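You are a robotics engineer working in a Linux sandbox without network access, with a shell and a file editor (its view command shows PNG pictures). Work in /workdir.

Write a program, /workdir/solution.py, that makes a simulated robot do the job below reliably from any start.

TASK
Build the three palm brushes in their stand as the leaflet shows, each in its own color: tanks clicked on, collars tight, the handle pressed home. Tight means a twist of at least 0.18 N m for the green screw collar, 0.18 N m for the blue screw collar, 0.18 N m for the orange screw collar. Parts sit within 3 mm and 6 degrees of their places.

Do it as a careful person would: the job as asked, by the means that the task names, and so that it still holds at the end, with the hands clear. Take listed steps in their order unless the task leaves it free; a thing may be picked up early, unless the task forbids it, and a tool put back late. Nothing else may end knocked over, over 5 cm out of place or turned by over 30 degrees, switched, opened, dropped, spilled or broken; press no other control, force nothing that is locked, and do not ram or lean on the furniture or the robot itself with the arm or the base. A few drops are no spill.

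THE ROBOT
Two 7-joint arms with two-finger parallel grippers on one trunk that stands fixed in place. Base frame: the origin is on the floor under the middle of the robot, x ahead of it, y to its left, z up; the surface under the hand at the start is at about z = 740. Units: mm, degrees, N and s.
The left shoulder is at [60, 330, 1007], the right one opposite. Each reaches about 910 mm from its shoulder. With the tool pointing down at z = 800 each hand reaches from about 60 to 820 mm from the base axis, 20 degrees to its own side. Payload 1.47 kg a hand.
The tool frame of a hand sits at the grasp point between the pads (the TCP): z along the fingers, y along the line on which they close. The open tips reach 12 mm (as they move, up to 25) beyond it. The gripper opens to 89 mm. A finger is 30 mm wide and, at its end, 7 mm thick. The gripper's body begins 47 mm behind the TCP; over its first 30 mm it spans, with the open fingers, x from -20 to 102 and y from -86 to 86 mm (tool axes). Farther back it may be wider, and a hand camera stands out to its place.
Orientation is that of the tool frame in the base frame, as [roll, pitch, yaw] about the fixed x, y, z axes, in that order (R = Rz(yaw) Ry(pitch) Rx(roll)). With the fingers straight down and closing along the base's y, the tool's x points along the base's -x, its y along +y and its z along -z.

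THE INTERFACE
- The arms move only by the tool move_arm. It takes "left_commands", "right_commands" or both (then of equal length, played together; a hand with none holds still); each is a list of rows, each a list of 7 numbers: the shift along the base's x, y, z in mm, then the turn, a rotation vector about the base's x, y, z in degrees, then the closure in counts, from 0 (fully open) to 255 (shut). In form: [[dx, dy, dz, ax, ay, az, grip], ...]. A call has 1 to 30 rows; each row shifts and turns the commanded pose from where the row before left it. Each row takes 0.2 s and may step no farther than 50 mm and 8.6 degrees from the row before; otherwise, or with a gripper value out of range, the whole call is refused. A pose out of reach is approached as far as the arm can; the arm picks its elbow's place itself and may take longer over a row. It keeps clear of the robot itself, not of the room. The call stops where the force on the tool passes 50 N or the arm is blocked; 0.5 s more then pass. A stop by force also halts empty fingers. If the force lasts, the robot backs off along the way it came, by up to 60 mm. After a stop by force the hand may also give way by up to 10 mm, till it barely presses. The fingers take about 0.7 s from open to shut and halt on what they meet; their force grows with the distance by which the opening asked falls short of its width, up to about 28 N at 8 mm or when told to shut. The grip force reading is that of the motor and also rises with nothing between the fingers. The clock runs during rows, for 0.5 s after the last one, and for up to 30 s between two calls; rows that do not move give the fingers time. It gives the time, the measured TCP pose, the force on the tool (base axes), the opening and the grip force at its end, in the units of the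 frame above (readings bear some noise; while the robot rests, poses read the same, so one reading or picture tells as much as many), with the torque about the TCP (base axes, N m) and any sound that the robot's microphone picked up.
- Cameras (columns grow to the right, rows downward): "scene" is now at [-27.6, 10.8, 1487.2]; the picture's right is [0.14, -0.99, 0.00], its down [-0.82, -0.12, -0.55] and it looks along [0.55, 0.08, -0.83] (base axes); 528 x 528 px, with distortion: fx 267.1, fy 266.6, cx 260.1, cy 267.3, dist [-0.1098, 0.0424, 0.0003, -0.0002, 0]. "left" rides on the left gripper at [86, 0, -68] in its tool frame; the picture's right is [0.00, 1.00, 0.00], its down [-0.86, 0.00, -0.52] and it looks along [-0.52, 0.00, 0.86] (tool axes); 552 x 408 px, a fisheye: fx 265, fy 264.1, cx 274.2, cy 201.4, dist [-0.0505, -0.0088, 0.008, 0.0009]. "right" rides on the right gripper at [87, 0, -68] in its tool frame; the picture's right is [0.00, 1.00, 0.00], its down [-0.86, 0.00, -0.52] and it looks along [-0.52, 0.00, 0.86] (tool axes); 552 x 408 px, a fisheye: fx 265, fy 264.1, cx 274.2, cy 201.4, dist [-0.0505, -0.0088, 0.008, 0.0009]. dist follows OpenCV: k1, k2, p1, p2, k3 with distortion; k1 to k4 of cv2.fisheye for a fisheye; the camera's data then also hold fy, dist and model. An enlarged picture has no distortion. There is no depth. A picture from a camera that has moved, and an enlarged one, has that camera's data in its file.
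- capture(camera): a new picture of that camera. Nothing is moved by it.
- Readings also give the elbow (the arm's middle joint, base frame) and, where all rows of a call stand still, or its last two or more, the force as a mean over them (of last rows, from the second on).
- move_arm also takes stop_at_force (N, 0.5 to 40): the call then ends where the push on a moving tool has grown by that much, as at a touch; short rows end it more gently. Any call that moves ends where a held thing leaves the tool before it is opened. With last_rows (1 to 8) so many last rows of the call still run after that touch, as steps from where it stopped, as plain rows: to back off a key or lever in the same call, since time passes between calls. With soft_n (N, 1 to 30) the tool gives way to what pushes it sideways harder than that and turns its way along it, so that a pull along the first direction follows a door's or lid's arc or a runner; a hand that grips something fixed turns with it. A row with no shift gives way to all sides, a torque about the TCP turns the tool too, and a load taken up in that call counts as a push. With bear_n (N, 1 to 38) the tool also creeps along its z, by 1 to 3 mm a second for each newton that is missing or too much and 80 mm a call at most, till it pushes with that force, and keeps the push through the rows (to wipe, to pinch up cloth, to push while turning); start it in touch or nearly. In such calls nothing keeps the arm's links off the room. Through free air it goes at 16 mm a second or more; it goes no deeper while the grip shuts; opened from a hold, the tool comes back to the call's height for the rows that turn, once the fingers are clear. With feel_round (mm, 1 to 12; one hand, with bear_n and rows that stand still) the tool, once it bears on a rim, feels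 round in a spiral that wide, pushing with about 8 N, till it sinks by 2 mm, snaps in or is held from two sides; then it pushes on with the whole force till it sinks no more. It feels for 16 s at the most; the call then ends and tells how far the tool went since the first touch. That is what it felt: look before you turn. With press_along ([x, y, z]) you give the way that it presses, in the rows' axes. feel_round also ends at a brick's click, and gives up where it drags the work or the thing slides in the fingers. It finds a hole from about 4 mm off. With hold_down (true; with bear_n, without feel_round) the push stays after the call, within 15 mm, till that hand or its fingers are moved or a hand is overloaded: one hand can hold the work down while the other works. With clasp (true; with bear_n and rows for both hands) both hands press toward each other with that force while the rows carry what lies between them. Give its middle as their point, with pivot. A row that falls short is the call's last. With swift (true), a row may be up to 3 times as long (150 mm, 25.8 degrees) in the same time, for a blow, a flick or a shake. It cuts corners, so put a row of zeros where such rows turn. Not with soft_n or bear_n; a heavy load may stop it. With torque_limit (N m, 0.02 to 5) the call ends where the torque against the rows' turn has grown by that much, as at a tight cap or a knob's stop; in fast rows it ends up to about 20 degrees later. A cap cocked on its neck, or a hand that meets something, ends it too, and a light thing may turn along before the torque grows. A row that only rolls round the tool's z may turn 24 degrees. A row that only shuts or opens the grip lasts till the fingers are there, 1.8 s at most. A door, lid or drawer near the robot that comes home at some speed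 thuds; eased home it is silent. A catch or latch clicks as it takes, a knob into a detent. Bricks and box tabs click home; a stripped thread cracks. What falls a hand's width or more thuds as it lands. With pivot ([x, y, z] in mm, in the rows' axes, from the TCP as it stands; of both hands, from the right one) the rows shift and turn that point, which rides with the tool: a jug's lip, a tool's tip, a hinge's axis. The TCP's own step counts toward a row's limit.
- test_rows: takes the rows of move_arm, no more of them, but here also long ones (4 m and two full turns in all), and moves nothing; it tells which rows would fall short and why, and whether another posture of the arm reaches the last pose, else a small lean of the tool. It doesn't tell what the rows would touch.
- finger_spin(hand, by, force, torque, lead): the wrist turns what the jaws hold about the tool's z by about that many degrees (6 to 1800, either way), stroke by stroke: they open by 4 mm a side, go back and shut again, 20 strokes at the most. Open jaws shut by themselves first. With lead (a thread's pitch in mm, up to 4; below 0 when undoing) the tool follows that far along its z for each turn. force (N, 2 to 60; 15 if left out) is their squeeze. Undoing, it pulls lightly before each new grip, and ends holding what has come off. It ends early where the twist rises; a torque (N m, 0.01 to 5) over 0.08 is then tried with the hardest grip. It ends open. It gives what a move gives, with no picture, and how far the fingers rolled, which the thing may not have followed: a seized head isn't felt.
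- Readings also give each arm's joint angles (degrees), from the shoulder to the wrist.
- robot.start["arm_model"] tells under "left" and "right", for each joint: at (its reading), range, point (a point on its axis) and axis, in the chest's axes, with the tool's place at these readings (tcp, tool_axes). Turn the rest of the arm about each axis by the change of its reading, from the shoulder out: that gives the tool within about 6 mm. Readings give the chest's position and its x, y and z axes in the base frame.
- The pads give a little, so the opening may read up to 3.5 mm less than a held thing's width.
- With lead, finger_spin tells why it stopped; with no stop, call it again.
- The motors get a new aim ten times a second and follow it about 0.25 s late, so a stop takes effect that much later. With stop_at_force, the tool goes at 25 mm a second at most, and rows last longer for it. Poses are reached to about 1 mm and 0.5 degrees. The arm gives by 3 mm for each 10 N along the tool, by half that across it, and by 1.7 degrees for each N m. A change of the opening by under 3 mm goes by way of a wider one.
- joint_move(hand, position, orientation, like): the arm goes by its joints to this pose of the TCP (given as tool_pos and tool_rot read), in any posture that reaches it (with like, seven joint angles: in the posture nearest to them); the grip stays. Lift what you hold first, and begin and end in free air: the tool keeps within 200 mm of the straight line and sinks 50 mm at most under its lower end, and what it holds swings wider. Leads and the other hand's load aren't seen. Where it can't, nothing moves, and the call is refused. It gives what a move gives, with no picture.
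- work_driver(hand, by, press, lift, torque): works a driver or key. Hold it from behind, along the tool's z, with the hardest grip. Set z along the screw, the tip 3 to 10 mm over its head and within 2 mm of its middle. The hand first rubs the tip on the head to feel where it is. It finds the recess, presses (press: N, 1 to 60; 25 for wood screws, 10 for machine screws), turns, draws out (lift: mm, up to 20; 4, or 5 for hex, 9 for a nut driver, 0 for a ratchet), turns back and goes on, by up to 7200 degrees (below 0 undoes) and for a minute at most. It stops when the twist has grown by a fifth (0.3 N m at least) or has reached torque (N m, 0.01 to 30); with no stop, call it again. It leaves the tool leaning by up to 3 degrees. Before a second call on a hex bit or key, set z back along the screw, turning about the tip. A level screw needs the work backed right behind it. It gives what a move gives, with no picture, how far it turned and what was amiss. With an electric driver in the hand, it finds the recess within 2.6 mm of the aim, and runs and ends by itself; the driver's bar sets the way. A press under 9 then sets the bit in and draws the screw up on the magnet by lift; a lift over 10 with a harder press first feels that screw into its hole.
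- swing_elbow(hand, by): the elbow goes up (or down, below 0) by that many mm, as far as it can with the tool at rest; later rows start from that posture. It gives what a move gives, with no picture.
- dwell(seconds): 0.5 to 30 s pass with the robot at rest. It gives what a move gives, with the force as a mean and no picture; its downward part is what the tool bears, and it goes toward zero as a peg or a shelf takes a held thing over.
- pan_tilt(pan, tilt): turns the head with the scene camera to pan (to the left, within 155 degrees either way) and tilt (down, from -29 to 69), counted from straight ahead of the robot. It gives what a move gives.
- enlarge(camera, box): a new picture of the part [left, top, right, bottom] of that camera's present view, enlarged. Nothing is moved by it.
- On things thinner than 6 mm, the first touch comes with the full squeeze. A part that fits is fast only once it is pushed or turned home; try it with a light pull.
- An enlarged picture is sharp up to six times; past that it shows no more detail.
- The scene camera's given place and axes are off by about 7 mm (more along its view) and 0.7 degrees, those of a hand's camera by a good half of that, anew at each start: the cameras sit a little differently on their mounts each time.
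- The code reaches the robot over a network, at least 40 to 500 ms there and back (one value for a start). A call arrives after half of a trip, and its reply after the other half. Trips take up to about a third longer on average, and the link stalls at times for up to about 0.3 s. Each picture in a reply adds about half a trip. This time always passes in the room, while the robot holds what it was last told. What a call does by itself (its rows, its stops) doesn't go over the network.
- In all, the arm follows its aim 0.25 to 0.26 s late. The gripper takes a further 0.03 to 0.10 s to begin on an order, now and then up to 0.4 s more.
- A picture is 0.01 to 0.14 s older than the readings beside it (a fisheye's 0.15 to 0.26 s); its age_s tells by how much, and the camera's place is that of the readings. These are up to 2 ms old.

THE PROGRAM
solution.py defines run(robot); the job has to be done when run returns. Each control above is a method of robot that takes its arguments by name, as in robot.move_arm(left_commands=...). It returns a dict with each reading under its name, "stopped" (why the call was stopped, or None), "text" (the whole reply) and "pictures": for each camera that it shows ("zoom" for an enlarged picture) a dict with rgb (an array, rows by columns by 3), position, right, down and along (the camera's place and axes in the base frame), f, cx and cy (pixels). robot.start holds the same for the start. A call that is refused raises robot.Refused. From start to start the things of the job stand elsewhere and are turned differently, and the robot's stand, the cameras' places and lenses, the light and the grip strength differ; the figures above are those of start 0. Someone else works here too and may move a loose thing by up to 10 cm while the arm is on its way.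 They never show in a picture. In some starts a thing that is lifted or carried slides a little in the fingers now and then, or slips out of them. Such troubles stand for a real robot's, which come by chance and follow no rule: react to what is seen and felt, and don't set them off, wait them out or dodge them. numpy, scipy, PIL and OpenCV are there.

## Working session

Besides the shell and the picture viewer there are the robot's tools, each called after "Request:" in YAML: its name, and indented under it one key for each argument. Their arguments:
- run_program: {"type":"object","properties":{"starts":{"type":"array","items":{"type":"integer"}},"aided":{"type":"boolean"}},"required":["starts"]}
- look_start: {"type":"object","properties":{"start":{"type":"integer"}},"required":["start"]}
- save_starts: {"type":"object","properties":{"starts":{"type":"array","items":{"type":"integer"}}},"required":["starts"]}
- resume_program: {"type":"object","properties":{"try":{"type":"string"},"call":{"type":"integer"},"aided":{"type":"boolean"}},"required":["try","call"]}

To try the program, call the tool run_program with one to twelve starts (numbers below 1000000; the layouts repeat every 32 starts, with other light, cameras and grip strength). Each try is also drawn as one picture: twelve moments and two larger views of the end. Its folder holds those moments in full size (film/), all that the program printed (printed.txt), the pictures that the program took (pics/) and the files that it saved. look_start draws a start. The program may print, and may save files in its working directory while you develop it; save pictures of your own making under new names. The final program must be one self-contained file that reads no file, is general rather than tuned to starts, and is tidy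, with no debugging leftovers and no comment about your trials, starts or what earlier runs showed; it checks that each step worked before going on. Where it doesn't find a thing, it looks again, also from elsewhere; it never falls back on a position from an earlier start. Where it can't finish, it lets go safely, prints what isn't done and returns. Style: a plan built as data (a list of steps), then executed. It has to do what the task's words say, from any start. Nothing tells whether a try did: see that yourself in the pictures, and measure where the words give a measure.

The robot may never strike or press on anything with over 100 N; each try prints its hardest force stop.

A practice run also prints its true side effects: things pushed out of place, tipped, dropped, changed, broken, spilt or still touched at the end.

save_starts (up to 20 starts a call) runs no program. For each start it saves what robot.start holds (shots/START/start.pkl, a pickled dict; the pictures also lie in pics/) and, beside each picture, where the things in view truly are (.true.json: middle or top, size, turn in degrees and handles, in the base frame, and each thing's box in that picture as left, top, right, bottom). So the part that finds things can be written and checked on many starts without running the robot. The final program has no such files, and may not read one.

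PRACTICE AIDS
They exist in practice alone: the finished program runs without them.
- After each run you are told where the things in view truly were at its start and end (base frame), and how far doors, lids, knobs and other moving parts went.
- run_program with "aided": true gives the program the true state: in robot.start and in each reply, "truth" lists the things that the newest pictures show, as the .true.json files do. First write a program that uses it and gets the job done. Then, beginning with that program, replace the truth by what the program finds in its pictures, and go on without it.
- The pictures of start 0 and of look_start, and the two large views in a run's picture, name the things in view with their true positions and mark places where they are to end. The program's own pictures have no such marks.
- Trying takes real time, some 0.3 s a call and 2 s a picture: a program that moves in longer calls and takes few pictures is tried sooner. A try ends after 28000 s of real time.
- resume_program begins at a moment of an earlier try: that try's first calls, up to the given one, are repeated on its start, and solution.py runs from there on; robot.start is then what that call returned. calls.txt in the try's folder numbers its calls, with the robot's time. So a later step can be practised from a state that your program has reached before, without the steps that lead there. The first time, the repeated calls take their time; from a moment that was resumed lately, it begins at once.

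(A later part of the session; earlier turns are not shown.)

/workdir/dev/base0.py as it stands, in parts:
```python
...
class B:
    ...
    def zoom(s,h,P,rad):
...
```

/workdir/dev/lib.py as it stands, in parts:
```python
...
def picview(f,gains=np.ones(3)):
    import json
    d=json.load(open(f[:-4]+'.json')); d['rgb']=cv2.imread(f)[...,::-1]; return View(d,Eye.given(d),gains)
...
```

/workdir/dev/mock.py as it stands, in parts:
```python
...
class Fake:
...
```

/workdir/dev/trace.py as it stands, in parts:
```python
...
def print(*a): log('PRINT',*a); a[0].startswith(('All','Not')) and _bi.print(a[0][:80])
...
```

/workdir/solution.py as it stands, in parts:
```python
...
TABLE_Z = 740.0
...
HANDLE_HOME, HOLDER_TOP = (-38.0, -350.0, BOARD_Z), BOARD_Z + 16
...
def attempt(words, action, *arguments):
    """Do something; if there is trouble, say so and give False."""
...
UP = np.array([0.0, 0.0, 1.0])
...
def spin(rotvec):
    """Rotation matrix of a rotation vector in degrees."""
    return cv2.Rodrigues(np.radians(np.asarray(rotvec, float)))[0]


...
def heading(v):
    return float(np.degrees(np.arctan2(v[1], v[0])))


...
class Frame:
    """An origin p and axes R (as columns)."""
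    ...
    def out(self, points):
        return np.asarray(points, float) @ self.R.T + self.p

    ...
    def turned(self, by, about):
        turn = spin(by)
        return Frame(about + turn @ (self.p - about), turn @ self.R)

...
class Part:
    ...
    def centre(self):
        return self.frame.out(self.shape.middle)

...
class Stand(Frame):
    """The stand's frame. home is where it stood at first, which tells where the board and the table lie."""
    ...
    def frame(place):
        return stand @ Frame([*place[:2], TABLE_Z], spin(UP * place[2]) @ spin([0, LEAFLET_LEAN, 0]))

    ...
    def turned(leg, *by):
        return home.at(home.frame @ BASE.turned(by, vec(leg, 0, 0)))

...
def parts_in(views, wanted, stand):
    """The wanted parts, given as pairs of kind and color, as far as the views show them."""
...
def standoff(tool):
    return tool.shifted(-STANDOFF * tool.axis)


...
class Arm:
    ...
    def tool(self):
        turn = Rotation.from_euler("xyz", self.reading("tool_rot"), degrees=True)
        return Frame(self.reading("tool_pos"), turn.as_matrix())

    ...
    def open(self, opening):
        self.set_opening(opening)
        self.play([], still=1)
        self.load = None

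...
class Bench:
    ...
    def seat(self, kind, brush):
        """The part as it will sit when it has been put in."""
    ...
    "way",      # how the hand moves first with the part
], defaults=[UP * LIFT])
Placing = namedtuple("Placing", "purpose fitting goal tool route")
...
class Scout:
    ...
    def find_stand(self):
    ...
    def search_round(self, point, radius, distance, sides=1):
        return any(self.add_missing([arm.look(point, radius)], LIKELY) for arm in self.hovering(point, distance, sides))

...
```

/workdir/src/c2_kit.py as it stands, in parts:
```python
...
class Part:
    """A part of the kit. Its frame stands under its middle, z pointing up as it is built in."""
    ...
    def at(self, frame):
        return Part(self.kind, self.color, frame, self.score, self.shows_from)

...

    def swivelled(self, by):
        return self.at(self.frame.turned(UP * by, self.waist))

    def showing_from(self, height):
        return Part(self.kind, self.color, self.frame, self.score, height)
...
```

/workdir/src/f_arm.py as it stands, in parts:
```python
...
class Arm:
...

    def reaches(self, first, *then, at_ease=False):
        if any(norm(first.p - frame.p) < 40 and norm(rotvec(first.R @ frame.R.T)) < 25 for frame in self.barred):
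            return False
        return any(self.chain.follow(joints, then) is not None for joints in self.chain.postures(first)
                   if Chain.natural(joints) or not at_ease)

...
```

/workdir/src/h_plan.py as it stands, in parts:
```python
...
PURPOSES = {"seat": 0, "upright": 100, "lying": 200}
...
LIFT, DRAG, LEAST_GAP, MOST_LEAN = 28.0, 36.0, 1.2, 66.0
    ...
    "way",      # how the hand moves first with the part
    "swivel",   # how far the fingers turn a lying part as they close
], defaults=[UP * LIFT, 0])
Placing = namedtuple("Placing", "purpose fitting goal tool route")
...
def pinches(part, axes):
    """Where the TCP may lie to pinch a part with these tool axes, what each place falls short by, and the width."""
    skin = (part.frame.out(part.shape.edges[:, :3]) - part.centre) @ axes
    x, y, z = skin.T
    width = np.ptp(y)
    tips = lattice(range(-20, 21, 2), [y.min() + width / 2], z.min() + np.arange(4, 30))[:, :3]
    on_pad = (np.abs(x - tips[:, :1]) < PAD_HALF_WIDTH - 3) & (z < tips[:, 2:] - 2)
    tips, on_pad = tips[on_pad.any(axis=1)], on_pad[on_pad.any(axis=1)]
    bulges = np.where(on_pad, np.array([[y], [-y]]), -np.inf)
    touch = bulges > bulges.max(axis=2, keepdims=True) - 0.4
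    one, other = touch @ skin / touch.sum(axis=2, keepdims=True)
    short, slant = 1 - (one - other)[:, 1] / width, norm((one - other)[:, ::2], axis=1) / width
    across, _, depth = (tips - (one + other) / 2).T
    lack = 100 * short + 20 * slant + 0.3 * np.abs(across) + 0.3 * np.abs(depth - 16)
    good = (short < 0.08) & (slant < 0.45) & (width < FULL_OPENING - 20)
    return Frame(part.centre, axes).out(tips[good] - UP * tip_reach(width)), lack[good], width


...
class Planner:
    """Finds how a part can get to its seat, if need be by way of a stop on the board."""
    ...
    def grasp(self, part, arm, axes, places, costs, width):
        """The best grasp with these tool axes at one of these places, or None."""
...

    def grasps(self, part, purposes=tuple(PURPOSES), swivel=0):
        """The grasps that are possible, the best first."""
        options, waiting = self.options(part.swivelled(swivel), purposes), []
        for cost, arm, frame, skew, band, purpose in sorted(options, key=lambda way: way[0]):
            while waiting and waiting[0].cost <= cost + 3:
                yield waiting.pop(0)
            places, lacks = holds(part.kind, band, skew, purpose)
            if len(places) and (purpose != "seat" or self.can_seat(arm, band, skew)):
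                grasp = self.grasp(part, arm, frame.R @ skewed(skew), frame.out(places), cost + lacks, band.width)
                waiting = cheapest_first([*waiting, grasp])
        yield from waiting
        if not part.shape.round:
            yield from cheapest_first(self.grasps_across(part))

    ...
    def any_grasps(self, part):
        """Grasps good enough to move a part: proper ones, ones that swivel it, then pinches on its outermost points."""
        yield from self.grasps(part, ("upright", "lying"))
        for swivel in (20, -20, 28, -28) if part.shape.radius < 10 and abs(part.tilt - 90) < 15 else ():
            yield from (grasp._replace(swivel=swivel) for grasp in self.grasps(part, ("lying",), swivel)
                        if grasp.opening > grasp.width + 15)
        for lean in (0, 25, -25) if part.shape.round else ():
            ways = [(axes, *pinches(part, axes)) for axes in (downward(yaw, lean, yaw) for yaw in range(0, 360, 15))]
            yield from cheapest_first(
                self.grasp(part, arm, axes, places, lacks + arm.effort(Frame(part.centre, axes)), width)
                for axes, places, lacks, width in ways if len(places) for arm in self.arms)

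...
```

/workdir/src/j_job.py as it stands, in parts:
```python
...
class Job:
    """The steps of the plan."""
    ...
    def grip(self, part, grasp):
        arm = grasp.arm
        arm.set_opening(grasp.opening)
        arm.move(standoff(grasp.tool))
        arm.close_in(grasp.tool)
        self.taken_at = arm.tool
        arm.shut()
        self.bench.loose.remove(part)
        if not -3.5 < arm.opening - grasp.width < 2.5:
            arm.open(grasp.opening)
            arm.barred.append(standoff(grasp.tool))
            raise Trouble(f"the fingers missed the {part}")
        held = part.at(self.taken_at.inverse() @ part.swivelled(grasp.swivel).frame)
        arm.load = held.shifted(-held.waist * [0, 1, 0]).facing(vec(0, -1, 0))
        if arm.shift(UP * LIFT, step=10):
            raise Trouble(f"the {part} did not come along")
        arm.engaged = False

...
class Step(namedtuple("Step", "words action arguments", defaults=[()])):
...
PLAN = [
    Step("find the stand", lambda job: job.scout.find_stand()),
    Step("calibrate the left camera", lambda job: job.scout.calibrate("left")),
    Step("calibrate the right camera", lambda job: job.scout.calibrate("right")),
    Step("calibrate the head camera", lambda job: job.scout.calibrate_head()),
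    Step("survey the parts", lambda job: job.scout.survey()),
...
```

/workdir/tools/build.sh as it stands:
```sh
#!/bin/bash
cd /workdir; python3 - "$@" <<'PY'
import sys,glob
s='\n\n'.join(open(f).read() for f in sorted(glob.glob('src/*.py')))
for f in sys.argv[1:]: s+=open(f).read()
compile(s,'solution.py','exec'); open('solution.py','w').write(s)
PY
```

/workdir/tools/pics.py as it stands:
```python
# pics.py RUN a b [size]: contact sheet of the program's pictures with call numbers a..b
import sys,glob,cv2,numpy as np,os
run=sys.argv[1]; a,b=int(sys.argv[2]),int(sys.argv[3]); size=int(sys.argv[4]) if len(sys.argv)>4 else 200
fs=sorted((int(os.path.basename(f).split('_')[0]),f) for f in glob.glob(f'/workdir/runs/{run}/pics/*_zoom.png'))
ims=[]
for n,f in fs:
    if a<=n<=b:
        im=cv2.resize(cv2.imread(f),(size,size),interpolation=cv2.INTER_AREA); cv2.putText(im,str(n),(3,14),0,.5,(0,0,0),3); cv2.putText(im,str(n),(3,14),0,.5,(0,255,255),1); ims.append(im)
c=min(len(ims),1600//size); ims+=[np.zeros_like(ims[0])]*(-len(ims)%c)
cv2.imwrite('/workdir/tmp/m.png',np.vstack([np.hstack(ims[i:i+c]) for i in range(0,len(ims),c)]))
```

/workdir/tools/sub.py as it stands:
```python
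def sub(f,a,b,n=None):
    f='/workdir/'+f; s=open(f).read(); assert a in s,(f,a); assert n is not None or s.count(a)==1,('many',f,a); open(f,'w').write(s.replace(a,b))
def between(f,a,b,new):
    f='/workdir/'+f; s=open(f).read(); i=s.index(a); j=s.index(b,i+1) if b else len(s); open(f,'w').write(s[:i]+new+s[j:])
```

```bash
cd /workdir && python3 - <<'E'
exec(open('tools/sub.py').read())
sub('src/h_plan.py','(20, -20, 28, -28)','(20, -20, 30, -30)')
sub('src/j_job.py','if not -3.5 < arm.opening - grasp.width < 2.5:','if not -3.5 < arm.opening - grasp.width < 2.5 + 0.15 * abs(grasp.swivel):')
E
cat dev/trace.py | head -70; cat > dev/far.py <<'E'
MODE='swivel'
def far(job):
    b=job.bench
    if MODE=='drag': Planner.any_grasps=lambda s,p:iter(())
    else:
        _a=Planner.any_grasps; Planner.any_grasps=lambda s,p:(g for g in _a(s,p) if g.swivel)
    p=max((p for p in b.loose if p.kind=='plunger'),key=lambda p:p.centre[0]); print('before',p.centre.round(),round(heading(p.frame.axis)))
    others=[o for o in b.loose if o is not p]
    attempt('far',job.free_up,p); attempt('clear',job.clear_hands)
    for q in [o for o in b.loose if o not in others]:
        b.loose.remove(q); job.scout.search_round(q.centre,90,220)
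    print('after',[(q.centre.round(),round(heading(q.frame.axis)),round(q.tilt)) for q in b.loose if q not in others])
PLAN[5:]=[Step('far',far)]
E
tools/build.sh dev/hook.py dev/trace.py dev/far.py; rm -f dev/resume.txt
```

```text
# ---- dev trace
import os as _os
_TRUTH={}
def _plain(o):
    if isinstance(o,Frame): return ('F',o.p,o.R)
    if isinstance(o,Part): return ('P',o.kind,o.color,_plain(o.frame),float(o.score),o.shows_from)
    if isinstance(o,list): return [_plain(x) for x in o]
    if isinstance(o,dict): return {k:_plain(x) for k,x in o.items()}
    return o
def _rich(o):
    if isinstance(o,tuple) and o and isinstance(o[0],str) and o[0]=='F': return Frame(*o[1:])
    if isinstance(o,tuple) and o and isinstance(o[0],str) and o[0]=='P': return Part(o[1],o[2],_rich(o[3]),*o[4:])
    if isinstance(o,list): return [_rich(x) for x in o]
    if isinstance(o,dict): return {k:_rich(x) for k,x in o.items()}
    return o
def _kc(t):
    n=t['name'].split(); k=n[-1]; return k,{'valve':'red','plunger':'white','handle':'wood'}.get(k,n[0])
def _d(p):
    if p is None: return 'None'
    s=f"{p} {p.score:.2f} [{p.centre[0]:.1f} {p.centre[1]:.1f} {p.centre[2]:.1f}] t{p.tilt:.1f}"
    T=[t for t in _TRUTH.get('last') or [] if _kc(t)==(p.kind,p.color)]
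    if T:
        t=min(T,key=lambda t:norm(p.centre-t['centre'])); e=p.centre-t['centre']; s+=f" (err {e[0]:.1f} {e[1]:.1f} {e[2]:.1f} t{t['tilt']})"
    return s
_c2=Link.__call__
def _c3(self,control,**k):
    r=_c2(self,control,**k)
    if 'truth' in r: _TRUTH['last']=r['truth']
    return r
Link.__call__=_c3
def print(*a): log('PRINT',*a); a[0].startswith(('All','Not')) and _bi.print(a[0][:80])
_LAST=[]
_look=Eye.look
def _l(self,*a): v=_look(self,*a); v.n=_LINK[0].n; _LAST.append(v); return v
Eye.look=_l
def _flush(tag,**extra):
    for v in _LAST:
        with open('views.pkl','ab') as f:
            _pk.dump(dict(n=v.n,tag=tag,png=cv2.imencode('.png',v.raw)[1],f=v.f,c=v.centre,p=v.camera.p,R=v.camera.R,gains=v.gains,hidden=cv2.imencode('.png',v.hidden)[1],truth=_TRUTH.get('last'),bench=_JOB[0].bench and _plain(vars(_JOB[0].bench)),**_plain(extra)),f)
    _LAST.clear()
def _wrap(owner,name,after):
    f=getattr(owner,name) if owner else globals()[name]
    def w(*a,**k):
        t=_tm.process_time()
        try: r=f(*a,**k)
        except Trouble as e: after(None,*a); raise
        after(r,*a); return r
    setattr(owner,name,w) if owner else globals().__setitem__(name,w)
_wrap(Scout,'examine',lambda r,s,arm,p,*_:(log(' examine',arm.side,_d(r),'moved',r and norm(r.centre-p.centre),r and angle(r.frame.axis,p.frame.axis)),_flush('examine',part=p,found=r)))
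_wrap(Scout,'seated',lambda r,s,v,p,*_:(log(' seated',bool(r),_d(_TRUTH['track']),'off',_TRUTH['track'].centre-p.centre,'free',_TRUTH['fit'].centre[2]-p.centre[2],_TRUTH['fit'].tilt),_flush('seated',part=p,found=_TRUTH['track'])))
_wrap(Scout,'find_askew',lambda r,s,seat:(log(' askew',r,r and _d(s.bench.loose[-1])),_flush('askew',part=seat)))
_wrap(None,'fit',lambda r,*a:_TRUTH.update(fit=r))
_wrap(None,'track',lambda r,*a:_TRUTH.update(track=r))
_wrap(None,'in_fingers',lambda r,v,tool,p:(log(' held',_d(r),'slid',(r.centre-p.centre)@tool.R,swing(p.frame.axis,r.frame.axis)@tool.R),_flush('held',part=p,found=r,tool=tool)))
_wrap(Scout,'calibrate',lambda r,s,side:(log(' cal',s.bench.stand.p,s.bench.stand.yaw),_flush('cal')))
_wrap(Scout,'find_stand',lambda r,s:_flush('stand'))
_wrap(Scout,'calibrate_head',lambda r,s:_flush('calhead'))
_wrap(Scout,'add_missing',lambda r,s,*a:(r and log(' found',len(r),'missing',s.bench.missing()),_flush('survey')))
_wrap(Scout,'survey',lambda r,s,*a:log(' survey','; '.join(_d(p) for p in s.bench.loose if p.tilt>5 or p.score<.7)))
_wrap(Job,'grip',lambda r,s,p,g:log(' grip',g.arm.side,f"lean {angle(g.tool.axis,-UP):.0f} skew {angle(g.tool.axis,-p.frame.axis):.0f} cost {g.cost:.0f} w {g.arm.opening} f {g.arm.reading('gripper_force')}"))
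_wrap(Job,'insert',lambda r,s,arm,tool,fi,fe:log(' insert',fe and 'feel' or '',r,arm.tool.p-tool.p,'F',arm.force,f"lean {angle(tool.axis,-UP):.0f}"))
_wrap(Job,'set_down',lambda r,s,arm,tool:log(' set_down',r,arm.tool.p-tool.p,'F',arm.force,f"lean {angle(tool.axis,-UP):.0f}"))
_wrap(Job,'drag',lambda r,s,p,g:log(' drag',_d(p),g.way,g.arm.side,f'lean {angle(g.tool.axis,-UP):.0f}'))
_wrap(Job,'set_aside',lambda r,s,arm:log(' set_aside',arm.tool.p))
_wrap(Scout,'follow_stand',lambda r,s:(log(' stand',_TRUTH['track'].score,_TRUTH['track'].frame.p,_TRUTH['track'].frame.yaw,'using',s.bench.stand.p,'home',s.bench.stand.home.p),_flush('follow',found=_TRUTH['track'])))
_wrap(Job,'hold_tank',lambda r,s,arm,tool:log(' hold',arm.side,arm.opening,arm.joints,arm.force))
_wrap(Arm,'roll',lambda r,a,by,*_:by<0 and log(' roll',by,a.tool.p,a.force,a.twist,a.joints,[(t['centre'][2],t['yaw'],t['tilt']) for t in _TRUTH.get('last') or [] if norm(a.tool.p-t['centre'])<50 and _kc(t)[0] in('collar','tank')]))
_JOB=[]
def _save(job,name):
```

Request:
run_program:
  starts: [1023,1055,1087]
  aided: true

```text
start 1023: the program crashed; ended at 154 s after 98 calls; force stops 0; side effects: none; picture: runs/039_start1023/film.png
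truly, at the start (base frame, mm): green brush head middle [533.0, 441.0, 767.0], turned -130.0 degrees; soap valve middle [416.0, -96.0, 763.0], turned 143.0 degrees; soap plunger middle [538.0, 166.0, 772.0], turned 113.0 degrees; green push button middle [447.0, -329.0, 761.0], turned 24.0 degrees; blue brush head middle [585.0, 342.0, 770.0], turned -91.0 degrees; soap valve middle [531.0, 75.0, 763.0], turned -40.0 degrees; soap plunger middle [418.0, -252.0, 772.0], turned 125.0 degrees; blue push button middle [534.0, -207.0, 761.0], turned -125.0 degrees; orange brush head middle [496.0, 321.0, 770.0], turned -62.0 degrees; soap valve middle [484.0, -145.0, 763.0], turned 70.0 degrees; soap plunger middle [852.0, -133.0, 749.0], turned 74.0 degrees; orange push button middle [706.0, -67.0, 761.0], turned 174.0 degrees; green soap tank middle [661.0, 428.0, 776.0], turned -66.0 degrees; green screw collar middle [652.0, -156.0, 760.0], turned 58.0 degrees; blue soap tank middle [706.0, 248.0, 776.0], turned -155.0 degrees; blue screw collar middle [519.0, -21.0, 760.0], turned -76.0 degrees
truly, at the end (base frame, mm): green brush head middle [533.0, 441.0, 767.0], turned -130.0 degrees; soap valve middle [416.0, -96.0, 763.0], turned 143.0 degrees; soap plunger middle [538.0, 166.0, 772.0], turned 113.0 degrees; green push button middle [447.0, -329.0, 761.0], turned 24.0 degrees; blue brush head middle [585.0, 342.0, 770.0], turned -91.0 degrees; soap valve middle [531.0, 75.0, 763.0], turned -40.0 degrees; blue push button middle [534.0, -207.0, 761.0], turned -125.0 degrees; orange brush head middle [496.0, 321.0, 770.0], turned -62.0 degrees; soap valve middle [484.0, -145.0, 763.0], turned 70.0 degrees; soap plunger middle [564.0, -142.0, 761.0], turned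 75.0 degrees; orange push button middle [706.0, -67.0, 761.0], turned 174.0 degrees; green soap tank middle [661.0, 428.0, 776.0], turned -66.0 degrees; green screw collar middle [652.0, -156.0, 760.0], turned 58.0 degrees; blue soap tank middle [706.0, 248.0, 776.0], turned -155.0 degrees; blue screw collar middle [519.0, -21.0, 760.0], turned -76.0 degrees; orange soap tank middle [721.0, 63.0, 776.0], turned 162.0 degrees
Traceback (most recent call last):
  File "solution.py", line 2612, in run
    if not attempt(step, job.do, step) and not any(attempt("recover", job.recover, step) for _ in range(3)):
           ~~~~~~~^^^^^^^^^^^^^^^^^^^^
  File "solution.py", line 53, in attempt
    action(*arguments)
    ~~~~~~^^^^^^^^^^^^
  File "solution.py", line 2729, in _d2
    log('STEP',str(step),f'cpu {_tm.process_time():.0f}'); _save(self,str(step)); return _do(self,step)
                                                                                         ~~~^^^^^^^^^^^
  File "solution.py", line 2561, in do
    step.action(self, *step.arguments)
    ~~~~~~~~~~~^^^^^^^^^^^^^^^^^^^^^^^
  File "solution.py", line 2739, in far
    attempt('far',job.free_up,p); attempt('clear',job.clear_hands)
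    ~~~~~~~^^^^^^^^^^^^^^^^^^^^^
  File "solution.py", line 53, in attempt
    action(*arguments)
    ~~~~~~^^^^^^^^^^^^
  File "solution.py", line 2299, in free_up
    return self.set_aside(grasp.arm, 4 * (other.centre - part.centre))
           ~~~~~~~~~~~~~~^^^^^^^^^^^^^^^^^^^^^^^^^^^^^^^^^^^^^^^^^^^^^
  File "solution.py", line 2686, in w
    after(r,*a); return r
    ~~~~~^^^^^^
TypeError: <lambda>() takes 3 positional arguments but 4 were given

start 1055: the program crashed; ended at 154 s after 105 calls; force stops 0; side effects: none; picture: runs/039_start1055/film.png
truly, at the start (base frame, mm): green brush head middle [533.0, 441.0, 767.0], turned -130.0 degrees; soap valve middle [416.0, -96.0, 763.0], turned 143.0 degrees; soap plunger middle [538.0, 166.0, 772.0], turned 113.0 degrees; green push button middle [447.0, -329.0, 761.0], turned 24.0 degrees; blue brush head middle [585.0, 342.0, 770.0], turned -91.0 degrees; soap valve middle [531.0, 75.0, 763.0], turned -40.0 degrees; soap plunger middle [418.0, -252.0, 772.0], turned 125.0 degrees; blue push button middle [534.0, -207.0, 761.0], turned -125.0 degrees; orange brush head middle [496.0, 321.0, 770.0], turned -62.0 degrees; soap valve middle [484.0, -145.0, 763.0], turned 70.0 degrees; soap plunger middle [852.0, -133.0, 749.0], turned 74.0 degrees; orange push button middle [706.0, -67.0, 761.0], turned 174.0 degrees; green soap tank middle [661.0, 428.0, 776.0], turned -66.0 degrees; green screw collar middle [652.0, -156.0, 760.0], turned 58.0 degrees; blue soap tank middle [706.0, 248.0, 776.0], turned -155.0 degrees; blue screw collar middle [519.0, -21.0, 760.0], turned -76.0 degrees
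truly, at the end (base frame, mm): green brush head middle [533.0, 441.0, 767.0], turned -130.0 degrees; soap valve middle [416.0, -96.0, 763.0], turned 143.0 degrees; soap plunger middle [538.0, 166.0, 772.0], turned 113.0 degrees; green push button middle [447.0, -329.0, 761.0], turned 24.0 degrees; blue brush head middle [585.0, 342.0, 770.0], turned -91.0 degrees; soap valve middle [531.0, 75.0, 763.0], turned -40.0 degrees; blue push button middle [534.0, -207.0, 761.0], turned -125.0 degrees; orange brush head middle [496.0, 321.0, 770.0], turned -62.0 degrees; soap valve middle [484.0, -145.0, 763.0], turned 70.0 degrees; soap plunger middle [566.0, -143.0, 761.0], turned 74.0 degrees; orange push button middle [706.0, -67.0, 761.0], turned 174.0 degrees; green soap tank middle [661.0, 428.0, 776.0], turned -66.0 degrees; green screw collar middle [652.0, -156.0, 760.0], turned 58.0 degrees; blue soap tank middle [706.0, 248.0, 776.0], turned -155.0 degrees; blue screw collar middle [519.0, -21.0, 760.0], turned -76.0 degrees; orange soap tank middle [721.0, 63.0, 776.0], turned 162.0 degrees
Traceback (most recent call last):
  File "solution.py", line 2612, in run
    if not attempt(step, job.do, step) and not any(attempt("recover", job.recover, step) for _ in range(3)):
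           ~~~~~~~^^^^^^^^^^^^^^^^^^^^
  File "solution.py", line 53, in attempt
    action(*arguments)
    ~~~~~~^^^^^^^^^^^^
  File "solution.py", line 2729, in _d2
    log('STEP',str(step),f'cpu {_tm.process_time():.0f}'); _save(self,str(step)); return _do(self,step)
                                                                                         ~~~^^^^^^^^^^^
  File "solution.py", line 2561, in do
    step.action(self, *step.arguments)
    ~~~~~~~~~~~^^^^^^^^^^^^^^^^^^^^^^^
  File "solution.py", line 2739, in far
    attempt('far',job.free_up,p); attempt('clear',job.clear_hands)
    ~~~~~~~^^^^^^^^^^^^^^^^^^^^^
  File "solution.py", line 53, in attempt
    action(*arguments)
    ~~~~~~^^^^^^^^^^^^
  File "solution.py", line 2299, in free_up
    return self.set_aside(grasp.arm, 4 * (other.centre - part.centre))
           ~~~~~~~~~~~~~~^^^^^^^^^^^^^^^^^^^^^^^^^^^^^^^^^^^^^^^^^^^^^
  File "solution.py", line 2686, in w
    after(r,*a); return r
    ~~~~~^^^^^^
TypeError: <lambda>() takes 3 positional arguments but 4 were given

start 1087: the program crashed; ended at 145 s after 99 calls; force stops 0; side effects: none; picture: runs/039_start1087/film.png
truly, at the start (base frame, mm): green brush head middle [533.0, 441.0, 767.0], turned -130.0 degrees; soap valve middle [416.0, -96.0, 763.0], turned 143.0 degrees; soap plunger middle [538.0, 166.0, 772.0], turned 113.0 degrees; green push button middle [447.0, -329.0, 761.0], turned 24.0 degrees; blue brush head middle [585.0, 342.0, 770.0], turned -91.0 degrees; soap valve middle [531.0, 75.0, 763.0], turned -40.0 degrees; soap plunger middle [418.0, -252.0, 772.0], turned 125.0 degrees; blue push button middle [534.0, -207.0, 761.0], turned -125.0 degrees; orange brush head middle [496.0, 321.0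, 770.0], turned -62.0 degrees; soap valve middle [484.0, -145.0, 763.0], turned 70.0 degrees; soap plunger middle [852.0, -133.0, 749.0], turned 74.0 degrees; orange push button middle [706.0, -67.0, 761.0], turned 174.0 degrees; green soap tank middle [661.0, 428.0, 776.0], turned -66.0 degrees; green screw collar middle [652.0, -156.0, 760.0], turned 58.0 degrees; blue soap tank middle [706.0, 248.0, 776.0], turned -155.0 degrees; blue screw collar middle [519.0, -21.0, 760.0], turned -76.0 degrees
truly, at the end (base frame, mm): green brush head middle [533.0, 441.0, 767.0], turned -130.0 degrees; soap valve middle [416.0, -96.0, 763.0], turned 143.0 degrees; soap plunger middle [538.0, 166.0, 772.0], turned 113.0 degrees; green push button middle [447.0, -329.0, 761.0], turned 24.0 degrees; blue brush head middle [585.0, 342.0, 770.0], turned -91.0 degrees; soap valve middle [531.0, 75.0, 763.0], turned -40.0 degrees; soap plunger middle [418.0, -252.0, 772.0], turned 125.0 degrees; blue push button middle [534.0, -207.0, 761.0], turned -125.0 degrees; orange brush head middle [496.0, 321.0, 770.0], turned -62.0 degrees; soap valve middle [484.0, -145.0, 763.0], turned 70.0 degrees; soap plunger middle [561.0, -144.0, 761.0], turned -105.0 degrees; orange push button middle [706.0, -67.0, 761.0], turned 174.0 degrees; green soap tank middle [661.0, 428.0, 776.0], turned -66.0 degrees; green screw collar middle [652.0, -156.0, 760.0], turned 58.0 degrees; blue soap tank middle [706.0, 248.0, 776.0], turned -155.0 degrees; blue screw collar middle [519.0, -21.0, 760.0], turned -76.0 degrees
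Traceback (most recent call last):
  File "solution.py", line 2612, in run
    if not attempt(step, job.do, step) and not any(attempt("recover", job.recover, step) for _ in range(3)):
           ~~~~~~~^^^^^^^^^^^^^^^^^^^^
  File "solution.py", line 53, in attempt
    action(*arguments)
    ~~~~~~^^^^^^^^^^^^
  File "solution.py", line 2729, in _d2
    log('STEP',str(step),f'cpu {_tm.process_time():.0f}'); _save(self,str(step)); return _do(self,step)
                                                                                         ~~~^^^^^^^^^^^
  File "solution.py", line 2561, in do
    step.action(self, *step.arguments)
    ~~~~~~~~~~~^^^^^^^^^^^^^^^^^^^^^^^
  File "solution.py", line 2739, in far
    attempt('far',job.free_up,p); attempt('clear',job.clear_hands)
    ~~~~~~~^^^^^^^^^^^^^^^^^^^^^
  File "solution.py", line 53, in attempt
    action(*arguments)
    ~~~~~~^^^^^^^^^^^^
  File "solution.py", line 2299, in free_up
    return self.set_aside(grasp.arm, 4 * (other.centre - part.centre))
           ~~~~~~~~~~~~~~^^^^^^^^^^^^^^^^^^^^^^^^^^^^^^^^^^^^^^^^^^^^^
  File "solution.py", line 2686, in w
    after(r,*a); return r
    ~~~~~^^^^^^
TypeError: <lambda>() takes 3 positional arguments but 4 were given
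```

```bash
cd /workdir && sed -i "s/_wrap(Job,'set_aside',lambda r,s,arm:/_wrap(Job,'set_aside',lambda r,s,arm,*_:/" dev/trace.py; for r in runs/039_*; do tail -6 $r/out.txt | cut -c1-200; done
```

```text
#81 110s/104  found 1 missing []
#81 110s/104  survey wood handle 0.69 [569.6 -304.9 817.0] t0.6; orange tank 0.63 [720.3 62.9 776.0] t0.0; white plunger 0.59 [538.6 165.9 772.0] t0.0 (err 0.6 -0.1 -0.0 t0); orange collar 0.95 [734.3
#81 110s/104 STEP far cpu 32
#81 110s/104 PRINT before [ 853. -133.  749.] 164
#84 125s/129  examine right white plunger 0.94 [852.4 -133.1 748.9] t89.9 (err 0.4 -0.1 -0.1 t90) moved 0.37 0.31
#89 139s/139  grip right lean 45 skew 52 cost 281 w 22.2 f 21.6
#86 98s/101  found 1 missing []
#86 98s/101  survey wood handle 0.69 [570.2 -305.4 817.0] t0.4; orange collar 0.91 [733.8 -224.2 758.8] t27.7; white plunger 0.85 [852.2 -133.2 749.0] t90.0 (err 0.2 -0.2 0.0 t90); green head 0.65 [53
#86 98s/101 STEP far cpu 32
#86 98s/101 PRINT before [ 852. -133.  749.] 164
#91 127s/139  examine right white plunger 0.87 [851.7 -133.0 749.0] t90.0 (err -0.3 -0.0 0.0 t90) moved 0.49 0.02
#96 141s/151  grip right lean 45 skew 52 cost 279 w 22.0 f 28.2
#82 98s/102  found 1 missing []
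#82 98s/102  survey white plunger 0.68 [538.4 166.1 772.0] t0.0 (err 0.4 0.1 0.0 t0); orange tank 0.67 [719.7 63.0 776.0] t0.0; orange collar 0.94 [733.6 -224.9 758.9] t27.9; white plunger 0.93 [852.2
#82 98s/102 STEP far cpu 33
#82 98s/102 PRINT before [ 852. -133.  749.] 164
#87 120s/131  examine right white plunger 0.93 [852.0 -133.3 749.0] t89.8 (err -0.0 -0.3 -0.0 t90) moved 0.18 0.25
#93 135s/143  grip right lean 45 skew 52 cost 282 w 22.4 f 20.0
```

```bash
cd /workdir && python3 - <<'E'
exec(open('tools/sub.py').read())
sub('src/h_plan.py','''    "swivel",   # how far the fingers turn a lying part as they close
], defaults=[UP * LIFT, 0])''','''], defaults=[UP * LIFT])''')
sub('src/h_plan.py','''    def grasps(self, part, purposes=tuple(PURPOSES), swivel=0):
        """The grasps that are possible, the best first."""
        options, waiting = self.options(part.swivelled(swivel), purposes), []
''','''    def grasps(self, part, purposes=tuple(PURPOSES), slant=0):
        """The grasps that are possible, the best first. slant turns them about the vertical."""
        options, waiting = self.options(part.at(part.frame.turned(UP * slant, part.waist)), purposes), []
''')
between('src/h_plan.py','''        """Grasps good enough to move a part''','''        for lean in (0, 25, -25)''','''        """Grasps good enough to move a part: proper ones, slanted ones, then pinches on its outermost points."""
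        yield from self.grasps(part, ("upright", "lying"))
        for slant in (20, -20, 30, -30) if part.shape.radius < 10 and abs(part.tilt - 90) < 15 else ():
            yield from (grasp._replace(width=grasp.width + 3) for grasp in self.grasps(part, ("lying",), slant)
                        if grasp.opening > grasp.width + 15)
''')
sub('src/c2_kit.py','''    def swivelled(self, by):
        return self.at(self.frame.turned(UP * by, self.waist))

''','')
sub('src/j_job.py','part.swivelled(grasp.swivel).frame','part.frame')
sub('src/j_job.py',' + 0.15 * abs(grasp.swivel)','')
E
tools/build.sh; diff tmp/solution_036.py solution.py; awk 'length>120' solution.py
cat > tmp/m27.py <<'E'
import sys,json
sys.argv=sys.argv[:1]
exec(open('/workdir/dev/mock.py').read())
r=Fake(8); r.stand=Stand(Frame([458,-55,0])); r.leaflet=r.stand@Frame([215,0,TABLE_Z],spin([0,27,0]))
r.parts=[Part('handle','wood',r.stand@Frame(HANDLE_HOME),1)]
job=Job(r); job.scout.find_stand(); b=job.bench
for f in sorted(glob.glob('runs/038_start27/pics/*zoom.png'))[20:36]:
    v=picview(f)
    for q in parts_in([v],[('button','green'),('button','orange')],r.stand):
        if q.score>.8 and v.camera.p[2]<1200:
            b.loose=[r.parts[0],q]; pl=Planner(b,job.arms,b.seat('button',q.color)); print(f[-12:],q,q.centre,q.frame.axis*100)
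            for g in itertools.islice(pl.grasps(q),12): print('   ',g.arm.side,round(g.cost),g.tool.axis*100,standoff(g.tool).out([0,0,-270]))
E
timeout 400 python3 -u tmp/m27.py
```

```text
1863,1866c1863,1866
<     def grasps(self, part, purposes=tuple(PURPOSES)):
<         """The grasps that are possible, the best first."""
<         waiting = []
<         for cost, arm, frame, skew, band, purpose in sorted(self.options(part, purposes), key=lambda way: way[0]):
---
>     def grasps(self, part, purposes=tuple(PURPOSES), slant=0):
>         """The grasps that are possible, the best first. slant turns them about the vertical."""
>         options, waiting = self.options(part.at(part.frame.turned(UP * slant, part.waist)), purposes), []
>         for cost, arm, frame, skew, band, purpose in sorted(options, key=lambda way: way[0]):
1889c1889
<         """Grasps that are good enough to move a part: proper ones, then pinches on its outermost points."""
---
>         """Grasps good enough to move a part: proper ones, slanted ones, then pinches on its outermost points."""
1890a1891,1893
>         for slant in (20, -20, 30, -30) if part.shape.radius < 10 and abs(part.tilt - 90) < 15 else ():
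>             yield from (grasp._replace(width=grasp.width + 3) for grasp in self.grasps(part, ("lying",), slant)
>                         if grasp.opening > grasp.width + 15)
1898c1901
<         """Ways to set the shut finger tips on top of a part and to drag it into the open."""
---
>         """Ways to set the shut finger tips on top of a part and to drag it into the open, or within reach."""
1905c1908,1910
<             return np.sqrt(np.clip(np.min([wall.distance(points) for wall in walls], axis=0), 0, 40)).sum()
---
>             room = np.min([wall.distance(points) for wall in walls], axis=0)
>             stretch = min(norm(points[-1] - arm.shoulder) for arm in self.arms)
>             return np.sqrt(np.clip(room, 0, 40)).sum() - 0.02 * max(stretch - 780, 0)
112_zoom.png orange button [ 254.5 -320.1  756.7] [-49.2   1.1  87. ]
    left 50 [ 49.2  -1.1 -87. ] [  78.2 -316.  1068.4]
    left 51 [ 49.2  -1.1 -87. ] [  79.3 -316.1 1066.5]
    left 51 [ 49.2  -1.1 -87. ] [  78.3 -314.1 1069.3]
    left 51 [ 49.2  -1.1 -87. ] [  82.3 -314.1 1068.2]
    left 52 [ 49.2  -1.1 -87. ] [  79.6 -316.1 1065.8]
    left 52 [ 49.2  -1.1 -87. ] [  78.2 -318.  1069.3]
    left 52 [ 49.2  -1.1 -87. ] [  82.2 -309.2 1069.7]
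    left 52 [ 49.2  -1.1 -87. ] [  79.3 -316.1 1066.5]
    left 52 [ 49.2  -1.1 -87. ] [  82.2 -318.1 1068.2]
    left 52 [ 49.2  -1.1 -87. ] [  79.6 -316.1 1065.8]
    left 53 [ 49.2  -1.1 -87. ] [  81.8 -323.  1069.7]
    left 53 [ 49.2  -1.1 -87. ] [  83.6 -310.5 1070.6]
129_zoom.png green button [ 247.3 -234.4  755.1] [-37.5   0.1  92.7]
    left 43 [ 37.5  -0.1 -92.7] [ 113.3 -234.  1086.5]
    left 43 [ 37.5  -0.1 -92.7] [ 113.3 -234.  1086.5]
    left 44 [ 37.5  -0.1 -92.7] [ 113.3 -234.  1086.5]
    left 44 [ 37.5  -0.1 -92.7] [ 113.3 -234.  1086.5]
    left 45 [ 37.5  -0.1 -92.7] [ 113.3 -234.  1086.5]
    left 45 [ 37.5  -0.1 -92.7] [ 113.3 -234.  1086.5]
    left 45 [ 37.5  -0.1 -92.7] [ 114.1 -234.  1084.4]
    left 45 [ 37.5  -0.1 -92.7] [ 115.5 -233.  1085.7]
    left 46 [ 37.5  -0.1 -92.7] [ 113.3 -234.  1086.5]
    left 46 [ 37.5  -0.1 -92.7] [ 114.1 -234.  1084.4]
    left 46 [ 37.5  -0.1 -92.7] [ 115.5 -235.  1085.7]
    left 46 [ 37.5  -0.1 -92.7] [ 114.1 -234.  1084.4]
```

```bash
cd /workdir && python3 - <<'E'
exec(open('tools/sub.py').read())
sub('src/f_arm.py','''    def reaches(self, first, *then, at_ease=False):
''','''    def reaches(self, first, *then, at_ease=False):
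        other_shoulder = self.shoulder * [1, -1, 1]
        if norm((first.p - 270 * first.axis - other_shoulder)[:2]) < 220:
            return False
''')
E
timeout 400 python3 -u tmp/m27.py; python3 tools/pics.py 038_start27 470 640 160
```

```text
112_zoom.png orange button [ 254.5 -320.1  756.7] [-49.2   1.1  87. ]
    left 72 [ -8.2 -14.7 -98.6] [ 274.8 -269.3 1111. ]
    left 75 [ -3.5 -28.6 -95.8] [ 258.7 -221.2 1101.3]
    right 77 [-34.4 -40.2 -84.9] [ 368.3 -179.2 1065.6]
    right 78 [-20.8  58.4 -78.4] [ 320.8 -524.4 1043.2]
    left 78 [  4.1 -40.7 -91.3] [ 232.2 -179.6 1085.8]
    right 80 [-23.5 -57.4 -78.4] [ 330.  -119.  1043.2]
    right 81 [ -5.8  71.1 -70.1] [ 268.1 -569.3 1014.4]
    left 81 [-25.  -17.7 -95.2] [ 333.4 -258.4 1100.3]
    left 82 [-19.3 -34.9 -91.7] [ 313.5 -198.9 1088.3]
    left 82 [ 14.2 -50.  -85.4] [ 197.2 -147.  1066.2]
    right 82 [ -9.  -70.8 -70.1] [ 279.4  -71.7 1014.4]
    right 82 [-27.3  61.9 -73.7] [ 343.9 -537.  1026.3]
129_zoom.png green button [ 247.3 -234.4  755.1] [-37.5   0.1  92.7]
    right 55 [ -7.  -40.5 -91.1] [ 265.3  -94.6 1084.7]
    right 56 [  4.  -49.7 -86.7] [ 227.4  -63.  1069.4]
    right 58 [ 16.8 -55.5 -81.5] [ 182.4  -44.7 1052.4]
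    left 62 [ -3.9 -10.9 -99.3] [ 252.  -197.6 1110.8]
    left 64 [-12.3  13.  -98.4] [ 282.1 -278.7 1108.4]
    left 64 [-13.9   0.  -99. ] [ 287.6 -234.5 1110.5]
    left 64 [ -0.  -21.1 -97.7] [ 238.9 -163.2 1105.5]
    left 65 [-12.3 -12.9 -98.4] [ 282.3 -190.4 1108.4]
    left 65 [-13.9   0.  -99. ] [ 287.6 -234.5 1110.5]
    left 65 [-12.3 -12.9 -98.4] [ 282.3 -190.4 1108.4]
    left 66 [ -7.7 -25.  -96.5] [ 266.6 -149.2 1102. ]
    left 66 [ -0.4 -35.4 -93.5] [ 241.6 -113.8 1091.8]
```

View /workdir/tmp/m.png

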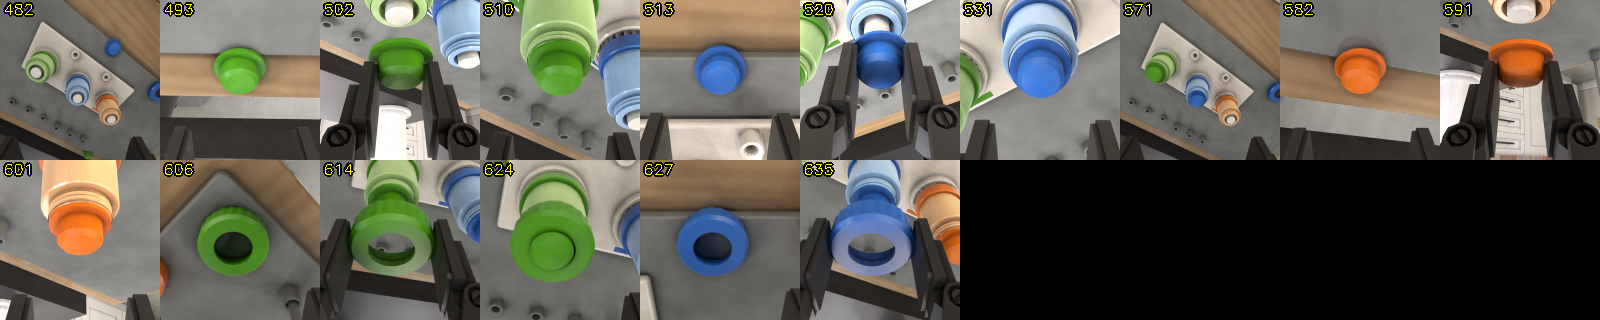

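```bash
cd /workdir && (timeout 300 python3 -u dev/mock.py -hard 21 22 23 > tmp/t1.txt 2>&1 &) ; timeout 300 python3 -u dev/mock.py 24 25 26 > tmp/t2.txt 2>&1; sleep 30; cat tmp/t1.txt tmp/t2.txt | cut -c1-200; tools/build.sh; awk 'length>120' solution.py; cp -r src tmp/src_bak10; cp solution.py tmp/solution_040.py; grep -c "dev trace" solution.py; pkill -f mock.py
```

```text
All three brushes are built and the handle is home.
21 [508.   40.9   0. ] clock 936 picks 27 jm 15 cpu 116
put in the plunger of the orange brush: there is no way to grasp the white plunger
All three brushes are built and the handle is home.
22 [608.  -20.1   0. ] clock 899 picks 24 jm 11 cpu 101
All three brushes are built and the handle is home.
24 [508.   10.8   0. ] clock 865 picks 24 jm 11 cpu 78
All three brushes are built and the handle is home.
25 [558. -50.   0.] clock 972 picks 29 jm 12 cpu 76
All three brushes are built and the handle is home.
26 [608.  -14.8   0. ] clock 857 picks 24 jm 8 cpu 57
0
```

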